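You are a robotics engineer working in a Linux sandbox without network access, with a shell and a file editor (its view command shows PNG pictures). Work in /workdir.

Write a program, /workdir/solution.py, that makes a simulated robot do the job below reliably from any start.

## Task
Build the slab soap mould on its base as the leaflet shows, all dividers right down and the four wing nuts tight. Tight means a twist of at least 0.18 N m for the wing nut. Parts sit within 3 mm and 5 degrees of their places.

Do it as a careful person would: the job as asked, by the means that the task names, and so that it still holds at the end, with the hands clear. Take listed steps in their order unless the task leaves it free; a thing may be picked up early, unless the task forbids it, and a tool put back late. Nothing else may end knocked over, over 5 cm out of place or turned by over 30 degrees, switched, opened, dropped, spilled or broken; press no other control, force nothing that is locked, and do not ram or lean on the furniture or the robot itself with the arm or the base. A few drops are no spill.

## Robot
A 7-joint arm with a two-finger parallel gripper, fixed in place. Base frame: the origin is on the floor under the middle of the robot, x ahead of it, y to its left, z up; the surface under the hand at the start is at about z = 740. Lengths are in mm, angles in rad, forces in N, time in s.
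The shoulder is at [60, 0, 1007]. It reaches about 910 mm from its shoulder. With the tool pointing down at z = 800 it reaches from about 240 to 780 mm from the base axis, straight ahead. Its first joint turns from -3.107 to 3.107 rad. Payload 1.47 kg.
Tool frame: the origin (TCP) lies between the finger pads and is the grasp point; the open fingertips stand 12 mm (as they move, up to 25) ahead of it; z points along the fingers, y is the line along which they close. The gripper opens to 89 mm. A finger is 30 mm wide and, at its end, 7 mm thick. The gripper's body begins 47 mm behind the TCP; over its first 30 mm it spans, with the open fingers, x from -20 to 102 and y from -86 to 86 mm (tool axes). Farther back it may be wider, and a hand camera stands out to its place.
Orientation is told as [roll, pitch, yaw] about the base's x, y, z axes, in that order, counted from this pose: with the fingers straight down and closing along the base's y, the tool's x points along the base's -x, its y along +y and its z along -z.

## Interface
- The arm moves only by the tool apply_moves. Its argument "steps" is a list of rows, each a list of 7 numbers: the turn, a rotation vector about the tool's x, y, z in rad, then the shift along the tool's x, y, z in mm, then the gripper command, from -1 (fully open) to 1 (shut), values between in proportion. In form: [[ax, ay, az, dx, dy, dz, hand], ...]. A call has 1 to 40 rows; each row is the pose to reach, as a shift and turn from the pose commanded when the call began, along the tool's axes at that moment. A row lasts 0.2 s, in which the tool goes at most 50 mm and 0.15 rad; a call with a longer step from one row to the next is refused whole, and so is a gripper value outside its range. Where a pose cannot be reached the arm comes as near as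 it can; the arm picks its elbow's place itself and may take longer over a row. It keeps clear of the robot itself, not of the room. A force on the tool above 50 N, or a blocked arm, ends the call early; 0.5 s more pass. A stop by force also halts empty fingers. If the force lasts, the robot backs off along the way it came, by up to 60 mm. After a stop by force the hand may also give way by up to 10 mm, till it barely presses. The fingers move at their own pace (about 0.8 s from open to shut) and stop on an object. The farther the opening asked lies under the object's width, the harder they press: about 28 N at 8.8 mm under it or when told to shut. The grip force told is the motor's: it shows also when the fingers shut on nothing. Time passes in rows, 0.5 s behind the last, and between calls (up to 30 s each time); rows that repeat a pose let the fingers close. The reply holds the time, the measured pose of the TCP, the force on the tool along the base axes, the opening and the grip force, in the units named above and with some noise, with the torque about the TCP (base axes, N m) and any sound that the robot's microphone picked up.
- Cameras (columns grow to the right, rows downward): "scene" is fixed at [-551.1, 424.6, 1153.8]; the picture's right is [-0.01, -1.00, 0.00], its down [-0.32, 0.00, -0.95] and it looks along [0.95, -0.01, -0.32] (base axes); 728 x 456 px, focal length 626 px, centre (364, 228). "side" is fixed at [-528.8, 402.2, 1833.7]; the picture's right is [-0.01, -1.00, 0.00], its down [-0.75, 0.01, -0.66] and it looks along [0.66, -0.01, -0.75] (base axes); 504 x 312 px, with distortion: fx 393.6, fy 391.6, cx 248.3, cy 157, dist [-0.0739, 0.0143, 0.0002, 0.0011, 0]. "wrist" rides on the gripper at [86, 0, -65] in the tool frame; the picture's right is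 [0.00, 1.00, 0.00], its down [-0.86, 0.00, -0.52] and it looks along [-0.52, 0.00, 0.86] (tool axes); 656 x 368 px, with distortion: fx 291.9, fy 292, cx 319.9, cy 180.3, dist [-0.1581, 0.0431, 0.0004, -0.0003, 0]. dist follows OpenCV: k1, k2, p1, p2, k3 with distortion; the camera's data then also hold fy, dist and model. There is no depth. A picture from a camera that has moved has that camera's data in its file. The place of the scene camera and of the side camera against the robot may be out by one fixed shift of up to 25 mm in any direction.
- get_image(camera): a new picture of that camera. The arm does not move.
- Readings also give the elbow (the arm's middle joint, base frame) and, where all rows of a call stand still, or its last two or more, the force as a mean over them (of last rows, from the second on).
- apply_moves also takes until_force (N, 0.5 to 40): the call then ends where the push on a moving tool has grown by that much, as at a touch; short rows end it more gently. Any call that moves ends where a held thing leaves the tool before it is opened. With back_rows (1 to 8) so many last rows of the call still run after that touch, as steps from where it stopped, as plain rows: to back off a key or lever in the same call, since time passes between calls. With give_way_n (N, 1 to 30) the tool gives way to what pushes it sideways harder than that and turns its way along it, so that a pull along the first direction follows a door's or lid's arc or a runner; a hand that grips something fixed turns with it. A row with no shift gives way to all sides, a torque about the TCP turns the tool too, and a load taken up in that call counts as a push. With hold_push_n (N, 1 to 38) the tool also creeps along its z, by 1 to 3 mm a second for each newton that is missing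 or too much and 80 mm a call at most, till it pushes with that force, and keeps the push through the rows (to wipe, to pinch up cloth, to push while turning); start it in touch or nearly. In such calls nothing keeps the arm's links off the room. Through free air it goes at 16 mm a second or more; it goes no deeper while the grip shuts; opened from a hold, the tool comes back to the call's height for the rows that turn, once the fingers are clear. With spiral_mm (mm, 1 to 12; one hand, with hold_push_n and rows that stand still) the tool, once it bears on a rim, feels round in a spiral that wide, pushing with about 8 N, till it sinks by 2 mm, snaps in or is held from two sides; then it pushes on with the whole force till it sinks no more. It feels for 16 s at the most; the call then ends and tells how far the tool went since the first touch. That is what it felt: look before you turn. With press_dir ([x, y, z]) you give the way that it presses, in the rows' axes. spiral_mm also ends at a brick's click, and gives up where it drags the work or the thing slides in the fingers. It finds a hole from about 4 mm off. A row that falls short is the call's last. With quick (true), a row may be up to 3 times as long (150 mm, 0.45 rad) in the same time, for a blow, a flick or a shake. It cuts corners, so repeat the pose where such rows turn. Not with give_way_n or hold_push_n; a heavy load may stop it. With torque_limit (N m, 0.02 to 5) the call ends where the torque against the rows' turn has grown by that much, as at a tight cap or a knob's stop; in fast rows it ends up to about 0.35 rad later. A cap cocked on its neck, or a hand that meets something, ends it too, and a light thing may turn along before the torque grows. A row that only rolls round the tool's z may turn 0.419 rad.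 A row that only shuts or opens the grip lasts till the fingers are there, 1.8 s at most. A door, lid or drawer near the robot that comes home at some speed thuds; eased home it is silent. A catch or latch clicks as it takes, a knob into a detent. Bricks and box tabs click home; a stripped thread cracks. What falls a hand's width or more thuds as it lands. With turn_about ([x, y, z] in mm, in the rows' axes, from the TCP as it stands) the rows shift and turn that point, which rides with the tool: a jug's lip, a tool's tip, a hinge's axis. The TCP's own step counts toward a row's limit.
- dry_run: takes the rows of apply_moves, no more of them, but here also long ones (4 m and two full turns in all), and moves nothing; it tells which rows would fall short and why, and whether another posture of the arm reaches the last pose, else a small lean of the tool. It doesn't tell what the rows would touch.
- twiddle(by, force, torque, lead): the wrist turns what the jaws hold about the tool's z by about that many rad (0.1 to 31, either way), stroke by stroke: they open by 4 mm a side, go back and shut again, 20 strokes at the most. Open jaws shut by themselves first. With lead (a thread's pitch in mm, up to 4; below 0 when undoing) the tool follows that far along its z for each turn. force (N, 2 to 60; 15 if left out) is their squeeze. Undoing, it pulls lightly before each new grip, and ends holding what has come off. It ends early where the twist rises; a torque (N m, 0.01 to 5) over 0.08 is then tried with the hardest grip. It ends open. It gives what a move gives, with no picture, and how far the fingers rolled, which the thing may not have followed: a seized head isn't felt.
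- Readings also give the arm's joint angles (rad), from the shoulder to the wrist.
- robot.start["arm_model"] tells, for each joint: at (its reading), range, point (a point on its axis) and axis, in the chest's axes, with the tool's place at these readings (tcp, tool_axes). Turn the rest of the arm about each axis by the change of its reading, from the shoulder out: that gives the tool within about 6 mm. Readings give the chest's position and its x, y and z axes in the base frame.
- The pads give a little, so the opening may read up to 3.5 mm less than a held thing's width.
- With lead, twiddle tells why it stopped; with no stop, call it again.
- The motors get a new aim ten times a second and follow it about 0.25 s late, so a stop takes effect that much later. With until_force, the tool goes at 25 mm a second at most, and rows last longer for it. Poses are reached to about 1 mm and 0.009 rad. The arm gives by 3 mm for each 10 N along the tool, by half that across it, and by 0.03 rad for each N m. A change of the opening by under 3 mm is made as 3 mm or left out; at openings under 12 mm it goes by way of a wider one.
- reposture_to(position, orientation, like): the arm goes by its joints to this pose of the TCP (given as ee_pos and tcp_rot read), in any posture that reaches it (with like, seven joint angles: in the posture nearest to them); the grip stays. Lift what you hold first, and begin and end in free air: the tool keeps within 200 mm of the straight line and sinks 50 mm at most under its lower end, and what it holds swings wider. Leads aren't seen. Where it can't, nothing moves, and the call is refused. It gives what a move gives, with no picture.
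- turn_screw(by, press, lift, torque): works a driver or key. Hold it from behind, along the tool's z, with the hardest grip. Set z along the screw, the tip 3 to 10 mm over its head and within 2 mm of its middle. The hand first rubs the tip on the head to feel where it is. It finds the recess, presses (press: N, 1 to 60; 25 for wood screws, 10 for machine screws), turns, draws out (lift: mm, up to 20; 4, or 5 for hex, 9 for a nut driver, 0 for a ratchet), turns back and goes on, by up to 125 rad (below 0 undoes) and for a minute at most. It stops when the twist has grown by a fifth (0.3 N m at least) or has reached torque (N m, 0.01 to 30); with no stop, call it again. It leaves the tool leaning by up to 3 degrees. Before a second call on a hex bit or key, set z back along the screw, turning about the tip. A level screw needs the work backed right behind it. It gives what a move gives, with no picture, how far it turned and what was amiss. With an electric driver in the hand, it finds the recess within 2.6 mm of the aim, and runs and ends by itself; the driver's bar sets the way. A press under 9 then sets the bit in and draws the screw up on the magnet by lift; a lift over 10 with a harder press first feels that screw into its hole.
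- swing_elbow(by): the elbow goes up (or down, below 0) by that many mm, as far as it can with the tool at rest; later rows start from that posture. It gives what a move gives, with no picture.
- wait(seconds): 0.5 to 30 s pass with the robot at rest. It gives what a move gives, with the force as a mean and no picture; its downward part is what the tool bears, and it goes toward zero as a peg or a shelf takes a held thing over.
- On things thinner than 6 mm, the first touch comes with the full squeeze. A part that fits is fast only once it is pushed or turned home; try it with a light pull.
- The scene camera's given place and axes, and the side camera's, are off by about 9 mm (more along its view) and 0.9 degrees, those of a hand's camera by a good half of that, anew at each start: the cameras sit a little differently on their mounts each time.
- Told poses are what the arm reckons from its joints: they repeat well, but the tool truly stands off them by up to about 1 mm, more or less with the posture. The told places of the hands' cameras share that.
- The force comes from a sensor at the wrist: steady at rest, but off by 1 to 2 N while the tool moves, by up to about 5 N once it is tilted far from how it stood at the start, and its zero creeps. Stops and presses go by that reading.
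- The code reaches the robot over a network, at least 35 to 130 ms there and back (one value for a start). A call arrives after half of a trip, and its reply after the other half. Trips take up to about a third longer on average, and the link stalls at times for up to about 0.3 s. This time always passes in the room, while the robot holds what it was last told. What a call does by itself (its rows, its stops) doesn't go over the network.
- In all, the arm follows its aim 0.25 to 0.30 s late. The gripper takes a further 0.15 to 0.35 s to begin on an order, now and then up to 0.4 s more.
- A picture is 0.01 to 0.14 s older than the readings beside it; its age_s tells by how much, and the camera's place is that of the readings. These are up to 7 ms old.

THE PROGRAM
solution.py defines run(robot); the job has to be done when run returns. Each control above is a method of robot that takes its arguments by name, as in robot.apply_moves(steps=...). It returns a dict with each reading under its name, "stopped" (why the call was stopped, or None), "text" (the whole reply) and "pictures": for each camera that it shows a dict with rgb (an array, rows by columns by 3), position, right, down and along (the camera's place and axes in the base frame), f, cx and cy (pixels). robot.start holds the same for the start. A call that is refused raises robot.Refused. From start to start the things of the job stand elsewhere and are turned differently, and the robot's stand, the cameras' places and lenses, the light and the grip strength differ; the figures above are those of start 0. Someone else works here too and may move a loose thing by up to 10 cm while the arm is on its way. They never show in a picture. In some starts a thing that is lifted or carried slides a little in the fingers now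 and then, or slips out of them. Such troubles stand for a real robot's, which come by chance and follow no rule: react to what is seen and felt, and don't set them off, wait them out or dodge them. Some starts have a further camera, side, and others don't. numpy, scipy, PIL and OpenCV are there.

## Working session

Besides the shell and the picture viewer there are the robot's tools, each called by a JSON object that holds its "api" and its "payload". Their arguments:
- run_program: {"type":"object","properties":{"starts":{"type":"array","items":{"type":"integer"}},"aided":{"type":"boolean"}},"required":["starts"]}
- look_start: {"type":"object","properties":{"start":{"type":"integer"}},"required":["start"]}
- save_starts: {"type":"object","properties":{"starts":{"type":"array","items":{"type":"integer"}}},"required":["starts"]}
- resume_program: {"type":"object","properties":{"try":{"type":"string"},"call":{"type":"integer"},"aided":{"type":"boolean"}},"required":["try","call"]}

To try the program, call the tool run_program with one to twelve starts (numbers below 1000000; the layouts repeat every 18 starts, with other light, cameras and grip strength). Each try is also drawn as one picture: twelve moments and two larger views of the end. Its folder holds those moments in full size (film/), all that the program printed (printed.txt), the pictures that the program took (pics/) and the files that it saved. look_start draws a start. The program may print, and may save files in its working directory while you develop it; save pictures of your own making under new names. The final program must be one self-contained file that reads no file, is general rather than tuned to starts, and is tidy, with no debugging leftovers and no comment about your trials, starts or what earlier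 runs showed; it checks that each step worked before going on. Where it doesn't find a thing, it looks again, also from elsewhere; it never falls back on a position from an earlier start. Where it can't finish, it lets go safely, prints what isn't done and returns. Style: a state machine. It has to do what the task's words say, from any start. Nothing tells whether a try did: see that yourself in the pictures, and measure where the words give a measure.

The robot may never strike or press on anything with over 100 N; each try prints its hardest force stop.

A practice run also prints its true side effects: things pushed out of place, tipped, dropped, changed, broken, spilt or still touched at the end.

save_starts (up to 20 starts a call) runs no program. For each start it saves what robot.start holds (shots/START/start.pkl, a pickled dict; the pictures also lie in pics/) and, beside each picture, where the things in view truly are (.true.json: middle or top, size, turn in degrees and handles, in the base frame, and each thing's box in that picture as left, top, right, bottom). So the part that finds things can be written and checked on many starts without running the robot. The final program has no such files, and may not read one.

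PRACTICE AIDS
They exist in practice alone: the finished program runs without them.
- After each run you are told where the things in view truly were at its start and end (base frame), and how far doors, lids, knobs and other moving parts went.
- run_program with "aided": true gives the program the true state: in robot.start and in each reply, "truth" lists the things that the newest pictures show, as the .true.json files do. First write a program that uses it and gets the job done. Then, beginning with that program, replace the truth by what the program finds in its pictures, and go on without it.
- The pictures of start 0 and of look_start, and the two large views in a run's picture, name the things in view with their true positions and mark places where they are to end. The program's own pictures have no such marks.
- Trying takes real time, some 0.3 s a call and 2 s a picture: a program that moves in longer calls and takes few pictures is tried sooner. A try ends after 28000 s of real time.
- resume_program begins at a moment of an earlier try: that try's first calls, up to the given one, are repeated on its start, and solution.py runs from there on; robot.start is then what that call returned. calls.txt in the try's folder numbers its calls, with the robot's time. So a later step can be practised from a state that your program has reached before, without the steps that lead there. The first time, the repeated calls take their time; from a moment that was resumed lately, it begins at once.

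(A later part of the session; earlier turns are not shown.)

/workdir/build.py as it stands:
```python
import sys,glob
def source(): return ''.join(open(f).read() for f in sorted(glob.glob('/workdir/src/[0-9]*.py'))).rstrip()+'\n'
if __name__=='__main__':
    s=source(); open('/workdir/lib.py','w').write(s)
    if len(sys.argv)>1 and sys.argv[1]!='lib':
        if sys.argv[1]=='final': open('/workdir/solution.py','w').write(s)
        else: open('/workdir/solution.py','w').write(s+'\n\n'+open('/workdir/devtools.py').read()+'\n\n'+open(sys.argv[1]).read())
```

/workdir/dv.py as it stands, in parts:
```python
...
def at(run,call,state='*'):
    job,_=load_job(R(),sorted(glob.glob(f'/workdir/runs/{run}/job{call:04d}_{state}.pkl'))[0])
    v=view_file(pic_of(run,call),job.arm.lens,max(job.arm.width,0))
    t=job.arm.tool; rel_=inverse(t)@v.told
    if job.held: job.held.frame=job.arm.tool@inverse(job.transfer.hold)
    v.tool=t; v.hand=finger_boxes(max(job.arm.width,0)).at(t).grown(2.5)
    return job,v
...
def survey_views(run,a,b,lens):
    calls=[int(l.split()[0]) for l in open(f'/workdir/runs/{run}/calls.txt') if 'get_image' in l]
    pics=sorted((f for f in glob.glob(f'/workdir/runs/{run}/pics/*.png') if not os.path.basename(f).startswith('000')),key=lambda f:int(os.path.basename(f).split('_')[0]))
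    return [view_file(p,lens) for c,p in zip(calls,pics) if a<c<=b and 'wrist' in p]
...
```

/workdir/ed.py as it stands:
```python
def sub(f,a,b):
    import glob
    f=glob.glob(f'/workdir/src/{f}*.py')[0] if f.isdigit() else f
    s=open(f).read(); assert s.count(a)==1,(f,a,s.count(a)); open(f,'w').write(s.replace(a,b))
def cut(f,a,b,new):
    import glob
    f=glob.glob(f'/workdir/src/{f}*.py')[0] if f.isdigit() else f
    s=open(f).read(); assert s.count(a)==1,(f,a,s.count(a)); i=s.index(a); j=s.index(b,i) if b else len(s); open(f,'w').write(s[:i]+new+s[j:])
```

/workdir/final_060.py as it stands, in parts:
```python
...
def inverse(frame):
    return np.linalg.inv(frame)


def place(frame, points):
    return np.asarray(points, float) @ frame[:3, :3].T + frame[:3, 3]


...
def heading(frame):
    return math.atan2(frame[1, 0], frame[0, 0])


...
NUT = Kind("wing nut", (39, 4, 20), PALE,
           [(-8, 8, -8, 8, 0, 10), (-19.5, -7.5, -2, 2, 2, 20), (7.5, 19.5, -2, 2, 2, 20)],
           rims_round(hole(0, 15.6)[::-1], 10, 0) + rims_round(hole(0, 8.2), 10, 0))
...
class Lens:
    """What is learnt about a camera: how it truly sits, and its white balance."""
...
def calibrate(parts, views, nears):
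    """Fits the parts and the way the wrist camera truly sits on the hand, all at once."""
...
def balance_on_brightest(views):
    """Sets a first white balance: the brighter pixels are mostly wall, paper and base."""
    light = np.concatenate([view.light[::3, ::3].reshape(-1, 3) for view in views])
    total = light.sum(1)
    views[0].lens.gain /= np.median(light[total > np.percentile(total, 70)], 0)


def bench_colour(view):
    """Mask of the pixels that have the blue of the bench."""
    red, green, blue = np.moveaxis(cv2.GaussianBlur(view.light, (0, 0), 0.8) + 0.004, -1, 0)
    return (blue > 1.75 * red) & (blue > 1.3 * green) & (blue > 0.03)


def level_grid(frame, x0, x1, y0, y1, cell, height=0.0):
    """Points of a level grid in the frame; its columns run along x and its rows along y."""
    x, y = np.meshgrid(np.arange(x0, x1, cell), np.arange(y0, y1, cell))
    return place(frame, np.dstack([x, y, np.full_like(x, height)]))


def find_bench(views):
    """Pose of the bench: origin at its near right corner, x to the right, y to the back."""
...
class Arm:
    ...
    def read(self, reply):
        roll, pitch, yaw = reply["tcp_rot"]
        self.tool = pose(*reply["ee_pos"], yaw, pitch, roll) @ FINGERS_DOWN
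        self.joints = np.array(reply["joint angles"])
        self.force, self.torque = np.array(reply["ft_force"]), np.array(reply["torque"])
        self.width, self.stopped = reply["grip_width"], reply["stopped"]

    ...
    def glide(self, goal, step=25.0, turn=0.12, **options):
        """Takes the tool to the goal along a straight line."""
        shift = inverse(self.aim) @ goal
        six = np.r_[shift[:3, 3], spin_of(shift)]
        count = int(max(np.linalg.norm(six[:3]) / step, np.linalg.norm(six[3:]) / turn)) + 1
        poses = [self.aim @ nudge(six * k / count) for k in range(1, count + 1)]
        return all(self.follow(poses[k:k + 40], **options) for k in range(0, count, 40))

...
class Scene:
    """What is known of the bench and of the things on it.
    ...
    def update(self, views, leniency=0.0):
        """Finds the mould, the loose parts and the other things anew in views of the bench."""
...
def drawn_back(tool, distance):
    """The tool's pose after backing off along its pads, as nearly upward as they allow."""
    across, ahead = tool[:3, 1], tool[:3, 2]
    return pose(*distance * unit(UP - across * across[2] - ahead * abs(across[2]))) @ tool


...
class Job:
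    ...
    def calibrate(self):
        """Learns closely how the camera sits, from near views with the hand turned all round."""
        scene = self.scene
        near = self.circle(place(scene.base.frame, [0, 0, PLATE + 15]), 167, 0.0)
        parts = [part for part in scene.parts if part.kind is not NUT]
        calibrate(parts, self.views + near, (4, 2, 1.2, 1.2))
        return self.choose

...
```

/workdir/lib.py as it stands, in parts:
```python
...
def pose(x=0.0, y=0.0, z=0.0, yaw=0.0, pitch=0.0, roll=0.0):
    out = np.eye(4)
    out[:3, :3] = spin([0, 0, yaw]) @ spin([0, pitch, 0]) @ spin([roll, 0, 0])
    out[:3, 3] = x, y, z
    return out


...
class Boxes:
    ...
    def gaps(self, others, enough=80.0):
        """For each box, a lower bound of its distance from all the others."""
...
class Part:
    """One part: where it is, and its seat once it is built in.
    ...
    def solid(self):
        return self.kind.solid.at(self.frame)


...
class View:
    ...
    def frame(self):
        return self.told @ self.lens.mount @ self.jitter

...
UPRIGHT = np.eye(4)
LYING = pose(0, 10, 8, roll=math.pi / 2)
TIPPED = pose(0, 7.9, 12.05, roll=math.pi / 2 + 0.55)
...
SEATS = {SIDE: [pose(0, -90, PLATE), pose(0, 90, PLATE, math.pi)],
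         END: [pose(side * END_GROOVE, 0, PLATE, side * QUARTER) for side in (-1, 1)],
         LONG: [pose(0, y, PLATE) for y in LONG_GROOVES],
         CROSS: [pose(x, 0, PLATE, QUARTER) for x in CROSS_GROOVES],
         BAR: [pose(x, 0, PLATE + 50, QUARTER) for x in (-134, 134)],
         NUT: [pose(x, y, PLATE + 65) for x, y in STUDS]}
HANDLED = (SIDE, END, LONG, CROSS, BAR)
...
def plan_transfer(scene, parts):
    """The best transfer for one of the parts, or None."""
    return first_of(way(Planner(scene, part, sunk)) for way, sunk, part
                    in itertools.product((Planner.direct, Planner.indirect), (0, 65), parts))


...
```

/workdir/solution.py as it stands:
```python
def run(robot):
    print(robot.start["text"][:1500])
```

```bash
cd /workdir && cp final_060.py solution.py && sed -n 1,140p src/70_scene.py; grep -n "def find_bench" -A62 src/50_finding.py; cat q73.py
```

```text
# ---------------------------------------------------------------- the scene

QUARTER = math.pi / 2
# The leaflet's steps: each kind of part with its seats in the base's frame.
SEATS = {SIDE: [pose(0, -90, PLATE), pose(0, 90, PLATE, math.pi)],
         END: [pose(side * END_GROOVE, 0, PLATE, side * QUARTER) for side in (-1, 1)],
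         LONG: [pose(0, y, PLATE) for y in LONG_GROOVES],
         CROSS: [pose(x, 0, PLATE, QUARTER) for x in CROSS_GROOVES],
         BAR: [pose(x, 0, PLATE + 50, QUARTER) for x in (-134, 134)],
         NUT: [pose(x, y, PLATE + 65) for x, y in STUDS]}
HANDLED = (SIDE, END, LONG, CROSS, BAR)
# The kind whose grooves take a part's ends; the other parts go on the studs.
GUIDES = {END: SIDE, LONG: END, CROSS: SIDE}
PLAY_SPREAD = on_table(0.6, 0.003)
# What is laid round a grey thing that is known to be no nut.
DECOY = Boxes.spanning((-35, 35, -35, 35, -8, 20))
# The column under the shoulder and the pole of the robot's stand.
STAND = Boxes.spanning((0, 120, -60, 60, 0, 920), (-135, -85, 110, 160, 0, 2000))


def reach_to(frame):
    return apart(frame, pose(*SHOULDER))


def bearing_of(point):
    return math.atan2(point[1] - SHOULDER[1], point[0] - SHOULDER[0])


class Scene:
    """What is known of the bench and of the things on it.

    The decoys are what stood there from the beginning and might be taken for a nut.
    The spurned poses of the tool are those in which a grip has failed.
    """

    def __init__(self, bench):
        self.bench = bench
        self.rack = self.leaflet = self.decoys = NOTHING
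        self.clutter = Boxes.spanning((-2500, 0, 0, BENCH_DEPTH, 0, 150),
                                      (-2500, 0, 250, BENCH_DEPTH, 0, 275)).at(bench)
        self.base = None
        self.loose, self.built, self.spurned = [], [], []

    @property
    def mould(self):
        return [self.base, *self.built] if self.base else []

    @property
    def parts(self):
        return self.mould + self.loose

    @property
    def accounted(self):
        """Boxes round all that is known and looks grey."""
        return Boxes.joined([solids(self.parts), self.leaflet, self.decoys])

    def missing(self, kind):
        """How many parts of a kind are still wanted and have not been found."""
        return len(self.free_seats(kind)) - sum(part.kind is kind for part in self.loose)

    def update(self, views, leniency=0.0):
        """Finds the mould, the loose parts and the other things anew in views of the bench."""
        area = (self.bench, -BENCH_SPAN, 0, -40, 560)
        is_untouched = self.base is None
        if is_untouched:
            self.base = find_base(views, area)
            self.bench = find_bench(views)
        else:
            self.find_mould(views, area)
        before, self.loose = self.loose, []
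        for kind in HANDLED:
            if self.free_seats(kind):
                near = (self.bench, -560, 0, -20, 560) if kind in DIVIDERS else area
                self.loose += find_parts(kind, len(self.free_seats(kind)), views, near, self.parts)
        if not is_untouched:
            self.find_disturbed(views, before)
        slots = [part.frame for part in self.loose if part.kind in DIVIDERS and not part.is_astray]
        self.rack = Boxes.joined([self.rack, RACK_SLOT.at(slots)])
        known = Boxes.joined([solids(self.parts), self.rack])
        self.leaflet, self.clutter = other_things(views, self.bench, known)
        if is_untouched:
            self.decoys = self.clutter.grown(10)
        self.add_nuts(views, 0.58 - leniency)
        if is_untouched and not self.missing(NUT):
            nuts = [part.frame for part in self.loose if part.kind is NUT]
            others = [pose(*point) for point in specks(views, self.bench, self.accounted)
                      if all(apart(pose(*point), nut) > 60 for nut in nuts)]
            self.decoys = Boxes.joined([self.decoys, DECOY.at(others)])

    def add_nuts(self, views, least):
        """Looks for the nuts that are missing; a second may show once the first is masked."""
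        while self.missing(NUT):
            nuts = find_nuts(self.missing(NUT), views, self.bench, self.accounted, least)
            if not nuts:
                break
            self.loose += nuts

    def find_disturbed(self, views, before):
        """Keeps the parts that truly stand as they were laid out, and looks for the others."""
        doubtful = [part for part in self.loose
                    if fit([Part(part.kind, part.frame)], views, solids(self.parts, part),
                           CLOSELY_PLACED / 15, Creases) < 0.7]
        self.loose = [part for part in self.loose if part not in doubtful]
        for kind in HANDLED:
            guesses = [part.frame for part in doubtful + before if part.kind is kind]
            self.loose += find_fallen(kind, self.missing(kind), views, self.bench, self.parts,
                                      self.leaflet, guesses)

    def find_mould(self, views, area):
        """Looks for the mould where it was, then round about and all over the area."""
        home = self.base.frame
        near = (home @ pose(x, y) for x, y in itertools.product((0, -40, 40), repeat=2))
        far = (guess.frame for guess in candidates(BASE, 3, views, area))
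        best, best_share = home, 0.5
        for guess in itertools.chain(near, far):
            turn = wrap(heading(guess) - heading(home), math.pi)
            carry_along(self.mould, pose(*guess[:2, 3], home[2, 3], heading(home) + turn))
            fit(self.mould, views, NOTHING, on_table(12, 0.04))
            share = fit(self.mould, views, NOTHING, on_table(2, 0.01))
            if share > best_share:
                best, best_share = self.base.frame, share
            if share > 0.7:
                break
        carry_along(self.mould, best)
        if not self.refit_mould(views, NOTHING, on_table(2, 0.01)):
            carry_along(self.mould, home)
            raise Setback("the mould is not to be seen")

    def refit_mould(self, views, others, spread):
        """Fits the mould as a whole, then each part within its play. Tells if it is there."""
        for part in self.built:
            part.frame = self.base.frame @ part.seat
        fit(self.mould, views, others, spread)
        for part in self.mould:
            fit([part], views, Boxes.joined([others, solids(self.mould, part)]), PLAY_SPREAD)
        return fit(self.mould, views, others, PLAY_SPREAD / 10) > 0.5

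    def obstacles(self, but=None, sunk=0.0):
        """All that the arm has to avoid; the clutter, whose height is a bound, can be sunk."""
        room = Boxes.spanning((WALL_GAP, 500, -1500, 1200, -800, 1500),
28:def find_bench(views):
29-    """Pose of the bench: origin at its near right corner, x to the right, y to the back."""
30-    grid = level_grid(pose(z=TABLE), -400, 1150, -700, 1150, 3.0)
31-    seen = np.array([view.at(bench_colour(view), grid) for view in views])
32-    blue = (np.nan_to_num(seen) > 0.5).any(0)
33-    blue = ndimage.binary_opening(blue, iterations=2)
34-    labels, _ = ndimage.label(ndimage.binary_dilation(blue, iterations=8))
35-    sizes = np.bincount(labels[blue], minlength=2)
36-    if sizes.max() < 3000:
37-        raise Setback("the bench is not to be seen")
38-    points = grid[blue & (labels == sizes.argmax())][:, :2]
39-    best = (0, None)
40-    for yaw in np.radians(np.arange(-180, 45, 0.5)):
41-        depth = points @ [-math.sin(yaw), math.cos(yaw)]
42-        before = np.cumsum(np.bincount(np.int32(np.maximum(depth, 0) / 2), minlength=350))
43-        sharpness = before[56:350] - 1.3 * before[50:344]
44-        if sharpness.max() > best[0]:
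45-            right = np.sort(points @ [math.cos(yaw), math.sin(yaw)])[-10]
46-            front = 2 * (51 + sharpness.argmax())
47-            best = (sharpness.max(), pose(z=TABLE, yaw=yaw) @ pose(right, front))
48-    return best[1]
49-
50-
51-def aimed_at(point, distance, yaw, pitch):
52-    """Tool pose whose camera looks at the point; the camera stands out towards yaw.
53-
54-    The pitch swings the fingertips towards the camera's side: at 0.54 it looks straight down.
55-    """
56-    tool = pose(yaw=yaw + math.pi, pitch=pitch) @ FINGERS_DOWN
57-    camera = tool @ CAMERA_IN_TOOL
58-    return pose(*(point - distance * camera[:3, 2] - camera[:3, 3])) @ tool
59-
60-
61-def blend(views, values, grid):
62-    """The mean of the views' values at a level grid; steep and near views count most."""
63-    total, weights = 0.0, 1e-12
64-    for view, value in zip(views, values):
65-        way = view.eye - grid
66-        weight = np.isfinite(value) * (300 * way[..., 2] / (way ** 2).sum(-1)) ** 6
67-        total, weights = total + np.nan_to_num(value) * weight, weights + weight
68-    return np.float32(np.where(weights > 1e-6, total / weights, np.nan))
69-
70-
71-def top_view(views, tint, grid):
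72-    """What the views show at a level grid, under a tint; NaN where none shows it."""
73-    return blend(views, (view.at(view.tinted(tint), grid) for view in views), grid)
74-
75-
76-def oblongs(image, length, width, band, count):
77-    """The likeliest places of a bright oblong in an image: (column, row, angle), best first."""
78-    side = int(np.hypot(*image.shape))
79-    middle = np.array(image.shape[::-1]) / 2
80-    image = np.nan_to_num(image, nan=np.nanmedian(image))
81-    found = []
82-    for angle in np.arange(-math.pi / 2, math.pi / 2, min(0.04, 3.5 / length)):
83-        turn = spin([0, 0, angle])[:2, :2]
84-        back = np.c_[turn, middle - turn @ [side / 2, side / 2]]
85-        turned = cv2.warpAffine(image, back, (side, side), borderMode=cv2.BORDER_REPLICATE,
86-                                flags=cv2.INTER_LINEAR | cv2.WARP_INVERSE_MAP)
87-        along = cv2.blur(turned, (int(length / 3) | 1, 1))
88-        across = cv2.blur(turned, (1, int(width * 0.8) | 1))
89-        along = np.tanh(4 * (np.roll(along, -band, 0) - np.roll(along, band, 0)))
90-        across = np.tanh(4 * (np.roll(across, -band - 1, 1) - np.roll(across, band + 1, 1)))
exec(open('/workdir/dv.py').read())
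import pickle,copy
run='056_start90'
lens=Lens()
L=[l.split() for l in open(f'runs/{run}/calls.txt')]
calls=[int(l[0]) for l in L if 'get_image' in l]
V=survey_views(run,0,calls[14],lens); print(len(V))
views=V[:10]
balance_on_brightest(views)
sc=Scene(find_bench(views)); sc.update(views)
calibrate([p for p in sc.parts if p.kind is not NUT],V,(4,2,1.2,1.2))
print([(p.kind.name,p.middle.round()) for p in sc.loose if p.kind is NUT], len(sc.decoys.halves))
print(place(inverse(sc.bench),sc.decoys.frames[:,:3,3]).round()[:,:2].tolist()[-12:])
class J: pass
j=Job.__new__(Job); j.scene=sc; j.lens=lens; j.robot=None
class P2(pickle.Pickler):
    def persistent_id(s,o):
        if isinstance(o,Kind): return o.name
P2(open('p90.pkl','wb')).dump(j)
```

```bash
cd /workdir && sed -n 290,560p src/80_job.py
```

```text
    def slide(self):
        """Slides the mould along the bench by its near side board."""
        arm, scene, transfer = self.arm, self.scene, self.transfer
        start = arm.tool
        shift = pose(*(transfer.goal - transfer.part.frame)[:3, 3])
        arm.glide(shift @ arm.aim, step=5, until_force=30)
        carry_along(scene.mould, pose(*(arm.tool - start)[:2, 3]) @ scene.base.frame)
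        self.let_go()
        if not scene.refit_mould([arm.picture()], NOTHING, on_table(3, 0.03)):
            raise Setback("the mould did not slide as meant")
        return self.choose

    def drag(self):
        """Bears on a fallen part with the shut fingers and drags it along."""
        arm, transfer, part = self.arm, self.transfer, self.transfer.part
        start = part.frame @ transfer.grip.tool
        arm.glide(lifted(start, 25), step=10, until_force=5)
        arm.rise(-40, step=1.5, until_force=4)
        arm.follow([arm.aim] * 4, hold_push_n=7, press_dir=arm.downward)
        arm.glide(transfer.goal @ inverse(part.frame) @ arm.aim, step=4, hold_push_n=7,
                  press_dir=arm.downward)
        part.frame = pose(*(arm.tool - start)[:2, 3]) @ part.frame
        arm.rise(LIFT, step=15)
        return self.sight

    def carry(self):
        self.go_to(self.transfer.over_goal, 0)
        self.check_held()
        return self.set_down if self.transfer.seat is None else self.align

    def set_down(self):
        """Sets the part down on the bench, or back where it came from."""
        arm, transfer, part = self.arm, self.transfer, self.held
        tool = transfer.goal @ transfer.hold
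        if arm.glide(lifted(tool, 8), step=5, until_force=4):
            arm.glide(lifted(tool, -7), step=1.5, until_force=3)
        self.check_held()
        part.frame = transfer.goal
        self.let_go()
        if transfer.goal is transfer.origin:
            return self.survey
        return self.sight if part.kind is NUT or part.is_astray else self.choose

    # ---- building a part in

    def align(self):
        """Measures, in one picture, the part in the hand and the place that it goes to."""
        arm, scene, transfer, part = self.arm, self.scene, self.transfer, self.held
        view = arm.picture()
        part.frame = arm.tool @ inverse(transfer.hold)
        if part.kind is not NUT:
            self.refit_held(view)
        if not scene.refit_mould([view], part.solid, on_table(1.5, 0.008)):
            raise Setback("the mould is not where it was")
        self.attempts += 1
        return self.start_thread if part.kind is NUT else self.enter

    def refit_held(self, view):
        """Learns how the part sits in the fingers, in which it may have slid."""
        part = self.held
        slid = Part(part.kind, part.frame)
        part.is_held = slid.is_held = True
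        across = abs(self.transfer.grip.tool[:3, 1])
        marks = Edges if across[1] > 0.9 else Creases
        far, slight = (np.r_[0.3 + shift * (1 - across), 0.003 + turn * across]
                       for shift, turn in AS_SLID)
        share = fit([part], [view], NOTHING, slight if part.is_astray else AS_TAKEN, marks)
        fit([slid], [view], NOTHING, far, marks)
        slid_share = fit([slid], [view], NOTHING, slight, marks)
        part.is_held = False
        has_slid = slid_share > share + 0.2
        if max(share, slid_share) < 0.35 or (
                has_slid and np.linalg.norm(slid.middle - part.middle) > LONGEST_SLIDE):
            raise Setback(f"the {part.kind.name} has slid too far in the fingers")
        if has_slid:
            part.frame = slid.frame
        self.transfer.hold = inverse(part.frame) @ self.arm.tool

    def seated_tool(self, along=0.0, across=0.0):
        transfer = self.transfer
        target = self.scene.target(transfer.part.kind, transfer.seat)
        return target @ pose(along, across) @ transfer.flip @ transfer.hold

    def try_again(self, trouble, most=3):
        """Draws the part out to where it is measured anew, up to so many attempts in one grip."""
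        height = self.seated_tool()[2, 3] + self.scene.entry(self.held.kind) + HOVER
        self.arm.rise(height - self.arm.aim[2, 3], step=6)
        self.check_held()
        if self.attempts >= most:
            raise Setback(trouble)
        return self.align

    def ease_down(self, level):
        """Lowers the part lightly, yielding to what pushes it aside. Tells if it got there."""
        arm, unloaded = self.arm, self.arm.force
        for _ in range(5):
            if arm.rise(level - arm.aim[2, 3], step=1.5, until_force=1.8):
                return True
            aside = (arm.force - unloaded)[:2]
            if np.linalg.norm(aside) < 0.4:
                break
            arm.glide(pose(*0.6 * unit(aside), 1.5) @ arm.aim)
        return False

    def enter(self):
        """Tries the part in the mouth of its seat, here and there, until it goes in.

        If it touches well before the mouth, it has slid down in the fingers by that much.
        """
        arm, transfer, kind = self.arm, self.transfer, self.held.kind
        entry = self.scene.entry(kind)
        for trial in TRIALS:
            seated = self.seated_tool(*trial)
            arm.glide(lifted(seated, max(entry + 18, arm.aim[2, 3] - seated[2, 3])), step=5)
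            if not (arm.glide(lifted(seated, entry + 12), step=3, until_force=3)
                    and arm.creep(lifted(seated, entry + 9), step=3, until_force=3)):
                transfer.hold = lifted(transfer.hold, arm.tool[2, 3] - seated[2, 3] - entry)
                break
            if self.ease_down(seated[2, 3] + entry - 8):
                return self.insert
            self.check_held()
        return self.try_again(f"the {kind.name} does not enter its seat")

    def push_down(self, level, forces, lowest=-10):
        """Pushes down until something bears, harder if that is over the level. Tells how far."""
        arm = self.arm
        for force in forces:
            arm.rise(level + lowest - arm.aim[2, 3], step=3, until_force=force)
            if arm.tool[2, 3] < level + RIGHT_DOWN:
                break
        return arm.tool[2, 3] - level

    def insert(self):
        """Pushes the part home. If it stops early, it may have slid in the fingers."""
        kind = self.held.kind
        level, short = self.seated_tool()[2, 3], self.transfer.grip.short
        height = self.push_down(level, (7, 12), short or -10)
        self.check_held()
        if height > SAG + 5:
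            return self.try_again(f"the {kind.name} does not go down", 1)
        self.let_go()
        self.note_built()
        self.scene.refit_mould([self.arm.picture()], NOTHING, on_table(1.5, 0.008))
        return self.press if abs(height) > RIGHT_DOWN or kind in DIVIDERS else self.choose

    def press(self):
        """Presses on the part that was built in last, which shows that it is right down."""
        arm, part = self.arm, self.scene.built[-1]
        presses = leaning_grips([(0, 0, part.kind.size[2], QUARTER, 0)], PITCHES[:3])
        for grip, over_part in Planner(self.scene, part).takings(presses):
            tool = part.frame @ grip.tool
            self.go_to(over_part, 0)
            arm.glide(lifted(tool, 20), step=10, until_force=6)
            height = self.push_down(tool[2, 3], (6, 20))
            arm.rise(LIFT, step=15)
            if abs(height) > RIGHT_DOWN:
                self.note_unseated()
                raise Setback(f"the {part.kind.name} is not right down in its seat")
            break
        return self.choose

    # ---- screwing a nut on

    def start_thread(self):
        """Lets the nut slide onto its stud, turns it into the thread and tries it with a pull."""
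        arm = self.arm
        seated, entry = self.seated_tool(), self.scene.entry(NUT)
        on_stud = seated[2, 3] + entry - 4
        arm.glide(lifted(seated, entry + 4), step=5, until_force=4)
        arm.rise(-17, step=1.5, until_force=3)
        if arm.tool[2, 3] > on_stud:
            arm.follow([arm.aim] * 2, hold_push_n=5, spiral_mm=4, press_dir=arm.downward)
        self.check_held()
        if arm.tool[2, 3] < on_stud and apart(arm.tool, seated) < 5.5:
            arm.roll(HALF_TURN, 0.2, hold_push_n=4)
            if not arm.rise(7, step=1.0, until_force=4):
                self.held, self.attempts = None, 0
                arm.set_opening(NUT_OPENING)
                arm.rise(seated[2, 3] + THREAD_LENGTH - arm.aim[2, 3])
                return self.run_down
        return self.try_again("the wing nut does not go on its stud")

    def rolled(self):
        """How far the hand has turned from where it began on this nut."""
        return wrap(heading(self.seated_tool()) - heading(self.arm.tool) - 1.8) + 1.8

    def regrip(self, roll, opening):
        """Opens the fingers, turns them by the angle and closes them round the wings again."""
        arm = self.arm
        arm.set_opening(NUT_OPENING)
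        arm.roll(roll, 0.4)
        arm.set_opening(opening)

    def run_down(self):
        """Turns the nut on by half a turn, unless it comes to bear."""
        self.attempts += 1
        if self.attempts > 24:
            raise Setback("the wing nut does not come down")
        self.regrip(-HALF_TURN if self.rolled() > 2.6 else 0.0, FORK)
        is_free = self.arm.roll(min(math.pi - self.rolled(), HALF_TURN), 0.3, THREAD_PITCH,
                                torque_limit=RUNNING_TORQUE)
        return self.run_down if is_free else self.tighten

    def tighten(self):
        arm = self.arm
        self.regrip(-FORK_LAG, 0)
        if arm.roll(1.1, 0.05, THREAD_PITCH, torque_limit=FINAL_TORQUE):
            return self.run_down
        if self.attempts * THREAD_PITCH / 2 < THREAD_LENGTH - 3:
            self.doubts.append("a wing nut jams before it is down")
        self.transfer.flip = self.transfer.flip @ pose(yaw=-self.rolled())
        arm.set_opening(NUT_OPENING)
        arm.rise(LIFT, step=15)
        self.note_built()
        return self.choose

    # ---- the end, and getting out of trouble

    def finish(self):
        self.withdraw()
        print("Not done: " + ", ".join(self.doubts) if self.doubts else "The mould is built.")
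        return None

    def withdraw(self):
        """Opens the fingers a little if they are shut, and lifts them clear of the bench."""
        arm = self.arm
        self.note_released()
        arm.set_opening(arm.opening or arm.width + PLAY)
        if arm.tool[2, 3] < TABLE + 200:
            arm.rise(TABLE + 200 - arm.tool[2, 3], step=10, until_force=15)

    def recover(self):
        """Puts back what is still in the hand, and looks again."""
        transfer = self.transfer
        self.arm.rest(1.0)
        if self.held and self.is_holding():
            transfer.goal, transfer.over_goal = transfer.origin, transfer.over_part
            transfer.seat = None
            return self.carry
        self.withdraw()
        return self.survey if self.scene and self.scene.base else self.orient

    def give_up(self):
        """Lowers what is in the hand until it rests, lets go and tells what is left undone."""
        arm = self.arm
        try:
            if self.held and self.is_holding():
                arm.rise(TABLE - arm.tool[2, 3], step=5, until_force=4)
            self.withdraw()
        except self.robot.Refused as trouble:
            print(f"The hand could not be withdrawn: {trouble}")
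        built = [part.kind for part in self.scene.built] if self.scene else []
        undone = [f"{len(seats) - built.count(kind)} x {kind.name}"
                  for kind, seats in SEATS.items() if built.count(kind) < len(seats)]
        print("Not done:", ", ".join(undone + self.doubts))
        return None


def run(robot):
    Job(robot).run()
```

```bash
cd /workdir && grep -n "WALL_GAP" src/*.py; sed -n 138,160p src/70_scene.py; sed -n 1,27p src/50_finding.py; cat dv.py | head -60; grep -n "def find_base" -A22 src/50_finding.py; grep -n "def calibrate" -A40 src/40_camera.py src/50_finding.py | head -70
```

```text
src/50_finding.py:6:WALL_GAP = 18.0
src/70_scene.py:140:        room = Boxes.spanning((WALL_GAP, 500, -1500, 1200, -800, 1500),
    def obstacles(self, but=None, sunk=0.0):
        """All that the arm has to avoid; the clutter, whose height is a bound, can be sunk."""
        room = Boxes.spanning((WALL_GAP, 500, -1500, 1200, -800, 1500),
                              (-2500, 500, BENCH_DEPTH, 1200, -800, 1500),
                              (-2500, 0, -3, BENCH_DEPTH, -200, 0)).at(self.bench)
        return Boxes.joined([room, STAND, self.rack, self.leaflet, self.clutter.at(pose(z=-sunk)),
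                             solids(self.parts, but)])

    def things(self, but):
        """All that is on the bench, but for some parts."""
        return Boxes.joined([self.rack, self.leaflet, self.clutter,
                             solids(part for part in self.parts if part not in but)])

    def room_at(self, boxes, frames, but, extra=NOTHING):
        """For each pose of the boxes, their gap to the bench's edges and to the things on it."""
        others = Boxes.joined([self.things(but), extra])
        placed = boxes.at(frames)
        local = inverse(self.bench) @ placed.frames
        extent = np.einsum("nij,nj->ni", abs(local[:, :2, :3]), placed.halves)
        gaps = [placed.gaps(others), -local[:, 0, 3] - extent[:, 0], local[:, 1, 3] - extent[:, 1]]
        return np.min(gaps, 0).reshape(len(frames), -1).min(1)

    def free_seats(self, kind):
# ---------------------------------------------------------------- finding things

BENCH_DEPTH = 700.0
BENCH_SPAN = 1100.0
RELIEF_CELL = 3.0
WALL_GAP = 18.0


def balance_on_brightest(views):
    """Sets a first white balance: the brighter pixels are mostly wall, paper and base."""
    light = np.concatenate([view.light[::3, ::3].reshape(-1, 3) for view in views])
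    total = light.sum(1)
    views[0].lens.gain /= np.median(light[total > np.percentile(total, 70)], 0)


def bench_colour(view):
    """Mask of the pixels that have the blue of the bench."""
    red, green, blue = np.moveaxis(cv2.GaussianBlur(view.light, (0, 0), 0.8) + 0.004, -1, 0)
    return (blue > 1.75 * red) & (blue > 1.3 * green) & (blue > 0.03)


def level_grid(frame, x0, x1, y0, y1, cell, height=0.0):
    """Points of a level grid in the frame; its columns run along x and its rows along y."""
    x, y = np.meshgrid(np.arange(x0, x1, cell), np.arange(y0, y1, cell))
    return place(frame, np.dstack([x, y, np.full_like(x, height)]))


import sys,json,glob,os,re
exec(open('/workdir/lib.py').read()); exec(open('/workdir/devtools.py').read())
class R: n=0
def pic_of(run,call):
    """first wrist picture taken after the call"""
    calls=[int(l.split()[0]) for l in open(f'/workdir/runs/{run}/calls.txt') if 'get_image' in l]
    pics=sorted(f for f in glob.glob(f'/workdir/runs/{run}/pics/*.png') if not os.path.basename(f).startswith('000')); pics.sort(key=lambda f:int(os.path.basename(f).split('_')[0]))
    assert len(calls)==len(pics),(len(calls),len(pics))
    return next(p for c,p in zip(calls,pics) if c>call and 'wrist' in p)
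def view_file(f,lens,opening=WIDEST):
    j=json.load(open(f[:-4]+'.json')); j['rgb']=cv2.imread(f)[...,::-1].copy(); v=View(j,lens); return View(j,lens,v.told@inverse(CAMERA_IN_TOOL),opening)
def at(run,call,state='*'):
    job,_=load_job(R(),sorted(glob.glob(f'/workdir/runs/{run}/job{call:04d}_{state}.pkl'))[0])
    v=view_file(pic_of(run,call),job.arm.lens,max(job.arm.width,0))
    t=job.arm.tool; rel_=inverse(t)@v.told
    if job.held: job.held.frame=job.arm.tool@inverse(job.transfer.hold)
    v.tool=t; v.hand=finger_boxes(max(job.arm.width,0)).at(t).grown(2.5)
    return job,v
def overlay(v,parts,k=2,box=None,gain=1):
    im=cv2.resize(np.ascontiguousarray(v.rgb[...,::-1]),None,fx=k,fy=k,interpolation=cv2.INTER_CUBIC); im=np.uint8(np.clip(im*float(gain),0,255))
    for p in parts:
        P=place(p.frame,p.kind.points); ok=~Boxes.joined([solids(parts,p),v.hand]).hide(v.eye,P)
        for x,y in v.project(P)[ok]: cv2.circle(im,(int(((x+.5)*k-.5)*16),int(((y+.5)*k-.5)*16)),14,(0,0,255),-1,cv2.LINE_AA,4)
    if box: im=im[box[1]*k:box[3]*k,box[0]*k:box[2]*k]
    return im
def show(ims,cols=2):
    ims=list(ims)
    while len(ims)%cols: ims.append(ims[0]*0)
    cv2.imwrite('/workdir/v/m.jpg',np.vstack([np.hstack(ims[i:i+cols]) for i in range(0,len(ims),cols)]),[cv2.IMWRITE_JPEG_QUALITY,92])
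def survey_views(run,a,b,lens):
    calls=[int(l.split()[0]) for l in open(f'/workdir/runs/{run}/calls.txt') if 'get_image' in l]
    pics=sorted((f for f in glob.glob(f'/workdir/runs/{run}/pics/*.png') if not os.path.basename(f).startswith('000')),key=lambda f:int(os.path.basename(f).split('_')[0]))
    return [view_file(p,lens) for c,p in zip(calls,pics) if a<c<=b and 'wrist' in p]
def wire_overlay(v,parts,k=2,others=NOTHING):
    im=cv2.resize(np.ascontiguousarray(v.rgb[...,::-1]),None,fx=k,fy=k,interpolation=cv2.INTER_CUBIC)
    for p,c in zip(parts,[(0,0,255),(255,0,255),(0,255,255),(255,255,0),(0,140,255)]*9):
        w=WIRES[p.kind]; P=place(p.frame,w.points); ok=w.facing(p.frame,v.eye)&~Boxes.joined([others,solids(parts,p),v.hand]).hide(v.eye,P)
        for x,y in v.project(P)[ok]: cv2.circle(im,(int(((x+.5)*k-.5)*16),int(((y+.5)*k-.5)*16)),18,c,-1,cv2.LINE_AA,4)
    return im
def centre(p): return place(p.frame,[0,0,p.kind.size[2]/2])
def desc(p,T=()):
    c=centre(p); ts=[t for t in T if t['name']==p.kind.name]; tilt=np.degrees(np.arccos(min(p.frame[2,2],1)))
    out=f'{p.kind.name} {c.round()} yaw {np.degrees(heading(p.frame)):.0f} tilt {tilt:.0f}'
    if ts:
        t=min(ts,key=lambda t:np.linalg.norm(t['centre']-c)); e=np.linalg.norm(t['centre']-c); dt=min(abs(t['tilt']-tilt),abs(180-t['tilt']-tilt))
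        out+=f' | err {e:.1f} dt {dt:.0f}'+(' OK' if e<4 and dt<5 else '')
    return out
131:def find_base(views, area):
132-    """Finds the base, and learns from it how the wrist camera sits and what is white."""
133-    lens = views[0].lens
134-    for base in candidates(BASE, 3, views, area):
135-        fit([base], views, NOTHING, on_table(6, 0.015))
136-        calibrate([base], views, (8, 5, 3, 2, 1.2))
137-        if fit([base], views, NOTHING, on_table(1, 0.005)) > 0.7:
138-            plate = level_grid(base.frame, -110, 110, -70, 70, 10, PLATE)
139-            lens.gain /= [np.nanmedian(top_view(views, tint, plate)) for tint in np.eye(3)]
140-            return base
141-        lens.mount = np.eye(4)
142-    raise Setback("the base is not to be seen")
143-
144-
145-def share_of_top(part, views, masks):
146-    """The share of the part's top that lies in the masks, one for each view."""
147-    kind = part.kind
148-    top = place(part.frame, kind.points + kind.inward * min(kind.size[1] / 2, 5))[None]
149-    inside = blend(views, (view.at(mask, top) for view, mask in zip(views, masks)), top)
150-    return (inside > 0.5).sum() / max(np.isfinite(inside).sum(), inside.size / 4)
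151-
152-
153-def find_parts(kind, count, views, area, known):
src/40_camera.py:221:def calibrate(parts, views, nears):
src/40_camera.py-222-    """Fits the parts and the way the wrist camera truly sits on the hand, all at once."""
src/40_camera.py-223-    lens = views[0].lens
src/40_camera.py-224-    spread = np.r_[[8, 8, 12, 0.015, 0.015, 0.015],
src/40_camera.py-225-                   np.tile([20, 20, 0.4, 1e-6, 1e-6, 0.1], len(parts)),
src/40_camera.py-226-                   np.tile([0.2, 0.2, 0.2, 4e-4, 4e-4, 4e-4], len(views))]
src/40_camera.py-227-    total = np.zeros(len(spread))
src/40_camera.py-228-    for near in nears:
src/40_camera.py-229-        rows, wanted = [], []
src/40_camera.py-230-        for (i, part), (j, view) in itertools.product(enumerate(parts), enumerate(views)):
src/40_camera.py-231-            edges = Edges(part, view, solids(parts, part), math.ceil(2 * near) + 1, part.frame)
src/40_camera.py-232-            offsets, real = edges.found(near)
src/40_camera.py-233-            block = np.zeros((edges.count, len(spread) // 6, 6))
src/40_camera.py-234-            block[:, 0] = block[:, 1 + len(parts) + j] = edges.by_camera
src/40_camera.py-235-            block[:, 1 + i] = edges.by_part
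src/40_camera.py-236-            rows.append(block.reshape(-1, len(spread))[real])
src/40_camera.py-237-            wanted.append(offsets[real])
src/40_camera.py-238-        design, wanted = np.concatenate(rows), np.concatenate(wanted)
src/40_camera.py-239-        change = robust_solve(design, wanted, spread, total, near / 3)
src/40_camera.py-240-        total += change
src/40_camera.py-241-        steps = [nudge(six) for six in change.reshape(-1, 6)]
src/40_camera.py-242-        lens.mount = lens.mount @ steps[0]
src/40_camera.py-243-        for part, step in zip(parts, steps[1:]):
src/40_camera.py-244-            part.frame = part.frame @ step
src/40_camera.py-245-        for view, step in zip(views, steps[1 + len(parts):]):
src/40_camera.py-246-            view.jitter = view.jitter @ step
src/40_camera.py-247-    return float(np.median(abs(wanted - design @ change)))
src/40_camera.py-248-
src/40_camera.py-249-
```

```bash
cd /workdir && python3 build.py lib && cp final_060.py solution.py && cat > q83.py <<'EOF'
import sys
exec(open('/workdir/dv.py').read())
import pickle
def edge(views,bench):
    """sub-cell place of the right edge near the front, per view"""
    out=[]
    grid=level_grid(bench,-40,40,15,400,1.0)
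    for v in views:
        b=v.at(bench_colour(v),grid)
        ok=np.isfinite(b).all(1)&(np.nan_to_num(b)[:,:10].mean(1)>0.95)&(np.nan_to_num(b)[:,-10:].mean(1)<0.05)
        if ok.sum()>60:
            x=b[ok].sum(1)-40; y=np.arange(15,400.)[ok]
            k,c=np.polyfit(y,x,1); out.append((round(float(c),1),round(float(k*400+c),1)))
    return out
for run in sys.argv[1:]:
    lens=Lens()
    L=[l.split() for l in open(f'runs/{run}/calls.txt')]
    calls=[int(l[0]) for l in L if 'get_image' in l]
    V=survey_views(run,0,calls[14],lens)
    views=V[:10]
    balance_on_brightest(views)
    sc=Scene(find_bench(views)); sc.update(views)
    b0=sc.bench; e0=edge(views,b0)
    calibrate([p for p in sc.parts if p.kind is not NUT],V,(4,2,1.2,1.2))
    b1=find_bench(views); e1=edge(views,b0)
    n=int(run.split('start')[1])
    print(n%18,n,b0[:2,3].round(1),round(math.degrees(heading(b0)),1),'after',place(inverse(b0),b1[:3,3])[:2].round(1),round(math.degrees(heading(b1)),1),e0,e1,flush=True)
EOF
R=$(cd runs; ls -d 060_start* 057_start*); A=$(echo $R | tr ' ' '\n' | awk 'NR%2'); B=$(echo $R | tr ' ' '\n' | awk 'NR%2==0'); (OMP_NUM_THREADS=1 timeout 560 python3 q83.py $A > a.txt 2>&1 & OMP_NUM_THREADS=1 timeout 560 python3 q83.py $B > b.txt 2>&1; wait); cat a.txt b.txt | sort -n
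```

```text
0 108 [473.7 -69.3] -45.0 after [0. 0.] -45.0 [(-1.8, 1.3), (3.7, -15.1), (-1.6, -3.2)] [(-1.2, 2.1), (4.1, -15.1), (-1.2, -2.5)]
0 108 [473.7 -69.3] -45.0 after [0. 0.] -45.0 [(-2.1, 1.1), (4.0, -17.2), (-1.4, -8.1)] [(-0.6, 0.9), (4.2, -17.0), (-0.6, -5.2)]
0 126 [475.2 -70.8] -45.0 after [0. 0.] -45.0 [(-3.1, -2.4), (-0.1, -7.8), (-2.7, -8.0)] [(-2.1, -1.7), (0.3, -8.0), (-2.1, -6.3)]
0 90 [473.8 -72.2] -45.0 after [0. 2.] -45.0 [(-3.4, -4.9), (2.2, -19.5), (-3.7, -7.4)] [(-1.4, -2.9), (3.4, -19.2), (-1.6, -3.9)]
1 109 [ 509.7 -105.3] -45.0 after [0. 0.] -45.0 [(-2.8, -4.0), (-0.6, -0.9), (-2.7, -3.9)] [(-2.0, -3.3), (-0.1, -0.3), (-1.8, -3.2)]
2 110 [ 542.7 -138.3] -45.0 after [2.1 0. ] -45.0 [(0.5, -4.8), (1.1, 1.6), (-0.8, -3.0)] [(1.2, -3.6), (1.3, 2.3), (-0.2, -3.2)]
3 111 [ 506.7 -102.3] -45.0 after [0. 0.] -45.0 [(-0.5, -1.0), (1.4, 0.7), (-0.2, -1.5)] [(-0.2, -0.5), (1.7, 1.2), (0.2, -1.1)]
4 112 [578.9 -33.1] -45.0 after [-0.  0.] -45.0 [(-3.6, -0.6), (0.6, 0.9), (-2.1, -1.8)] [(-3.0, 1.0), (1.2, 1.3), (-1.2, -0.2)]
5 113 [ 238. -382.] -90.0 after [3. 0.] -90.0 [(-17.5, 27.2), (-6.3, 2.3), (-15.5, 21.4)] [(-16.5, 25.5), (-5.8, 3.1), (-15.5, 22.2)]
6 114 [578.9 -33.1] -45.0 after [-0.  0.] -45.0 [(0.2, -0.8), (-1.1, -11.8)] [(0.2, -1.3), (0.2, -13.8)]
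7 115 [475.9   4.9] -45.0 after [-0.  0.] -45.0 [(0.6, 3.1), (5.0, -31.0)] [(1.1, 3.6), (5.9, -33.0)]
8 116 [508.4  37.4] -45.0 after [-0.  0.] -45.0 [(-4.7, -0.6), (0.5, -0.7), (-2.1, -3.5)] [(-4.5, 0.2), (0.7, -0.1), (-1.2, -2.8)]
9 117 [ 508.2 -103.8] -45.0 after [-0.  0.] -45.0 [(-0.3, -0.7), (2.7, -3.7), (-0.5, -0.5)] [(-0.0, -0.5), (3.2, -3.4), (-0.1, -0.6)]
10 118 [ 286. -280.] -90.0 after [3. 0.] -90.0 [(1.5, -0.7), (-2.7, 4.2), (-15.8, 26.9)] [(2.0, 0.2), (-2.7, 4.9), (-17.5, 32.5)]
11 119 [508.9 -28.1] -45.0 after [2.1 0. ] -45.0 [(5.1, -23.7), (2.1, 1.5), (3.9, -20.8)] [(5.4, -22.6), (2.1, 2.2), (4.4, -19.9)]
12 102 [577.4 -31.6] -45.0 after [0. 0.] -45.0 [(-3.4, -13.4), (-3.9, -1.7), (-7.9, 5.0)] [(-3.1, -10.9), (-3.7, -0.8), (-7.1, 8.2)]
12 120 [578.9 -33.1] -45.0 after [-0.  0.] -45.0 [(-3.2, -10.8), (-5.1, -2.2), (-8.6, 8.5)] [(-2.7, -10.1), (-4.7, -1.5), (-8.2, 9.9)]
13 103 [509.9  35.9] -45.0 after [0. 0.] -45.0 [(-2.6, -4.0), (-0.8, -0.4), (-2.5, -6.3)] [(-1.7, -3.1), (-0.5, -0.2), (-1.9, -5.0)]
13 121 [509.9  35.9] -45.0 after [0. 0.] -45.0 [(-1.0, -4.0), (0.9, -1.5), (-0.8, -6.8)] [(-0.6, -3.2), (1.0, -1.5), (-0.2, -6.0)]
14 104 [513.4 -32.6] -45.0 after [-0.  0.] -45.0 [(-3.0, -1.8), (-2.5, -8.4)] [(-2.6, -1.6), (-2.0, -7.1)]
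14 122 [511.9 -31.1] -45.0 after [0. 0.] -45.0 [(1.2, -9.2), (-0.5, -2.2), (-0.7, -10.4)] [(1.9, -8.4), (-0.1, -2.1), (0.1, -9.7)]
15 105 [ 508.2 -103.8] -45.0 after [-0.  0.] -45.0 [(-2.8, -2.1), (-0.2, 1.1), (-2.9, -1.6)] [(-2.5, -0.6), (-0.5, 1.4), (-2.2, -0.5)]
16 106 [508.4  37.4] -45.0 after [-0.  0.] -45.0 [(-10.3, 0.8), (-0.9, 0.8), (0.7, -28.2)] [(-11.8, 3.8), (-0.6, 1.2), (0.9, -27.1)]
17 107 [510.4 -29.6] -45.0 after [-0.  0.] -45.0 [(1.2, -0.2), (0.7, 2.0), (-0.3, -0.1), (-12.1, 18.9)] [(1.5, 0.2), (0.5, 2.0), (-0.4, 0.8), (-13.0, 21.7)]
```

```bash
cd /workdir && cat > q84.py <<'EOF'
import sys,time
exec(open('/workdir/dv.py').read())
for run in sys.argv[1:]:
    lens=Lens()
    L=[l.split() for l in open(f'runs/{run}/calls.txt')]
    calls=[int(l[0]) for l in L if 'get_image' in l]
    V=survey_views(run,0,calls[14],lens)
    views=V[:10]
    balance_on_brightest(views)
    sc=Scene(find_bench(views)); sc.update(views)
    nuts=[p for p in sc.loose if p.kind is NUT]
    for kind in HANDLED:
        for part,seat in zip([p for p in sc.loose if p.kind is kind],SEATS[kind]):
            part.seat=seat; part.frame=sc.base.frame@seat; sc.loose.remove(part); sc.built.append(part)
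    rng=np.random.default_rng(int(run.split('start')[1]))
    cases=[(None,n) for n in nuts]
    for k in range(10):
        rest=[UPRIGHT,LYING,TIPPED][k%3]
        x,y=-rng.uniform(12,45),rng.uniform(20,150)
        cases.append(((round(x),round(y),k%3),Part(NUT,sc.bench@pose(x,y,0,rng.uniform(0,6.28))@rest)))
    out=[]
    for tag,n in cases:
        sc.loose=[n] if tag else nuts
        if tag and n.solid.gaps(sc.rack).min()<2: continue
        res=''
        for WALL_GAP in (18.0,14.0):
            n.is_astray=False
            t=plan_transfer(sc,[n])
            res+='-' if t is None else 'D' if t.seat is not None else 'i'
        out.append(f'{tag or ""}{res}')
    print(run,*out,flush=True)
EOF
(OMP_NUM_THREADS=1 timeout 570 python3 q84.py 060_start126 057_start109 057_start110 060_start113 060_start117 > a.txt 2>&1 & OMP_NUM_THREADS=1 timeout 570 python3 q84.py 060_start121 060_start114 060_start118 060_start122 060_start115 > b.txt 2>&1; wait); cat a.txt b.txt
```

```text
060_start126 ii ii DD ii (-12, 142, 0)ii (-44, 36, 1)ii (-39, 142, 2)ii (-16, 121, 0)ii (-15, 82, 1)ii (-22, 35, 2)ii (-28, 112, 0)ii (-44, 137, 1)ii (-22, 83, 2)ii (-42, 123, 0)Di
057_start109 ii ii DD DD (-30, 129, 0)ii (-23, 98, 1)ii (-17, 86, 2)ii (-45, 148, 0)DD (-34, 47, 1)ii (-38, 145, 2)ii (-27, 104, 0)ii (-16, 105, 1)ii (-41, 29, 2)ii (-42, 110, 0)ii
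057_start110 ii ii DD DD (-43, 87, 0)Di (-29, 51, 1)ii (-14, 111, 2)ii (-27, 88, 0)ii (-14, 103, 1)ii (-33, 77, 2)ii (-35, 70, 0)ii (-40, 81, 1)ii (-25, 101, 2)ii (-38, 113, 0)ii
060_start113 ii DD DD DD (-14, 40, 0)ii (-32, 80, 1)ii (-28, 42, 2)ii (-35, 83, 0)ii (-21, 39, 1)ii (-36, 127, 2)ii (-19, 138, 0)ii (-18, 148, 1)ii (-19, 32, 2)ii (-33, 85, 0)ii
060_start117 ii DD DD ii (-41, 41, 0)ii (-24, 87, 1)ii (-35, 71, 2)ii (-30, 132, 0)ii (-12, 134, 1)ii (-40, 106, 2)ii (-28, 33, 0)ii (-16, 112, 1)ii (-15, 76, 2)ii (-36, 28, 0)ii
060_start121 ii ii DD DD (-33, 59, 0)ii (-31, 97, 1)ii (-27, 70, 2)ii (-13, 121, 0)ii (-43, 75, 1)ii (-32, 113, 2)ii (-32, 24, 0)ii (-23, 126, 1)ii (-29, 105, 2)ii (-33, 30, 0)ii
060_start114 ii ii DD ii (-36, 38, 0)ii (-35, 99, 1)ii (-26, 87, 2)ii (-16, 41, 0)ii (-30, 42, 1)ii (-45, 128, 2)ii (-43, 72, 0)DD (-40, 76, 1)ii (-19, 56, 2)ii (-12, 31, 0)ii
060_start118 ii DD DD DD (-43, 142, 0)Di (-19, 89, 1)ii (-34, 141, 2)ii (-41, 30, 0)ii (-34, 75, 1)ii (-32, 85, 2)ii (-39, 105, 0)Di (-41, 91, 1)ii (-32, 54, 2)ii (-34, 40, 0)ii
060_start122 ii ii ii ii (-39, 43, 0)ii (-19, 127, 1)ii (-37, 30, 2)ii (-43, 24, 0)ii (-33, 38, 1)ii (-29, 52, 2)ii (-15, 31, 0)ii (-31, 65, 1)ii (-22, 129, 2)ii (-39, 24, 0)ii
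060_start115 ii ii DD DD (-35, 98, 0)ii (-39, 20, 1)ii (-33, 73, 2)ii (-26, 40, 0)ii (-27, 37, 1)ii (-34, 102, 2)ii (-41, 105, 0)ii (-25, 137, 1)ii (-41, 21, 2)ii (-31, 24, 0)ii
```

```bash
cd /workdir && python3 - <<'EOF'
from ed import sub
sub('80','''        arm.glide(drawn_back(tool, 38))
        arm.glide(tool, step=5, until_force=5)
''','''        arm.glide(drawn_back(tool, 38), step=5, until_force=6)
        if not arm.stopped:
            arm.glide(tool, step=5, until_force=5)
''')
sub('50','WALL_GAP = 18.0\n','# How far beyond the bench\'s right edge the arm may go, where there is a wall.\nWALL_GAP = 14.0\n')
EOF
python3 build.py final && diff final_060.py solution.py; cp solution.py final_064.py; rm -rf src_v13; cp -r src src_v13
```

```text
650c650,651
< WALL_GAP = 18.0
---
> # How far beyond the bench's right edge the arm may go, where there is a wall.
> WALL_GAP = 14.0
2303,2304c2304,2306
<         arm.glide(drawn_back(tool, 38))
<         arm.glide(tool, step=5, until_force=5)
---
>         arm.glide(drawn_back(tool, 38), step=5, until_force=6)
>         if not arm.stopped:
>             arm.glide(tool, step=5, until_force=5)
```

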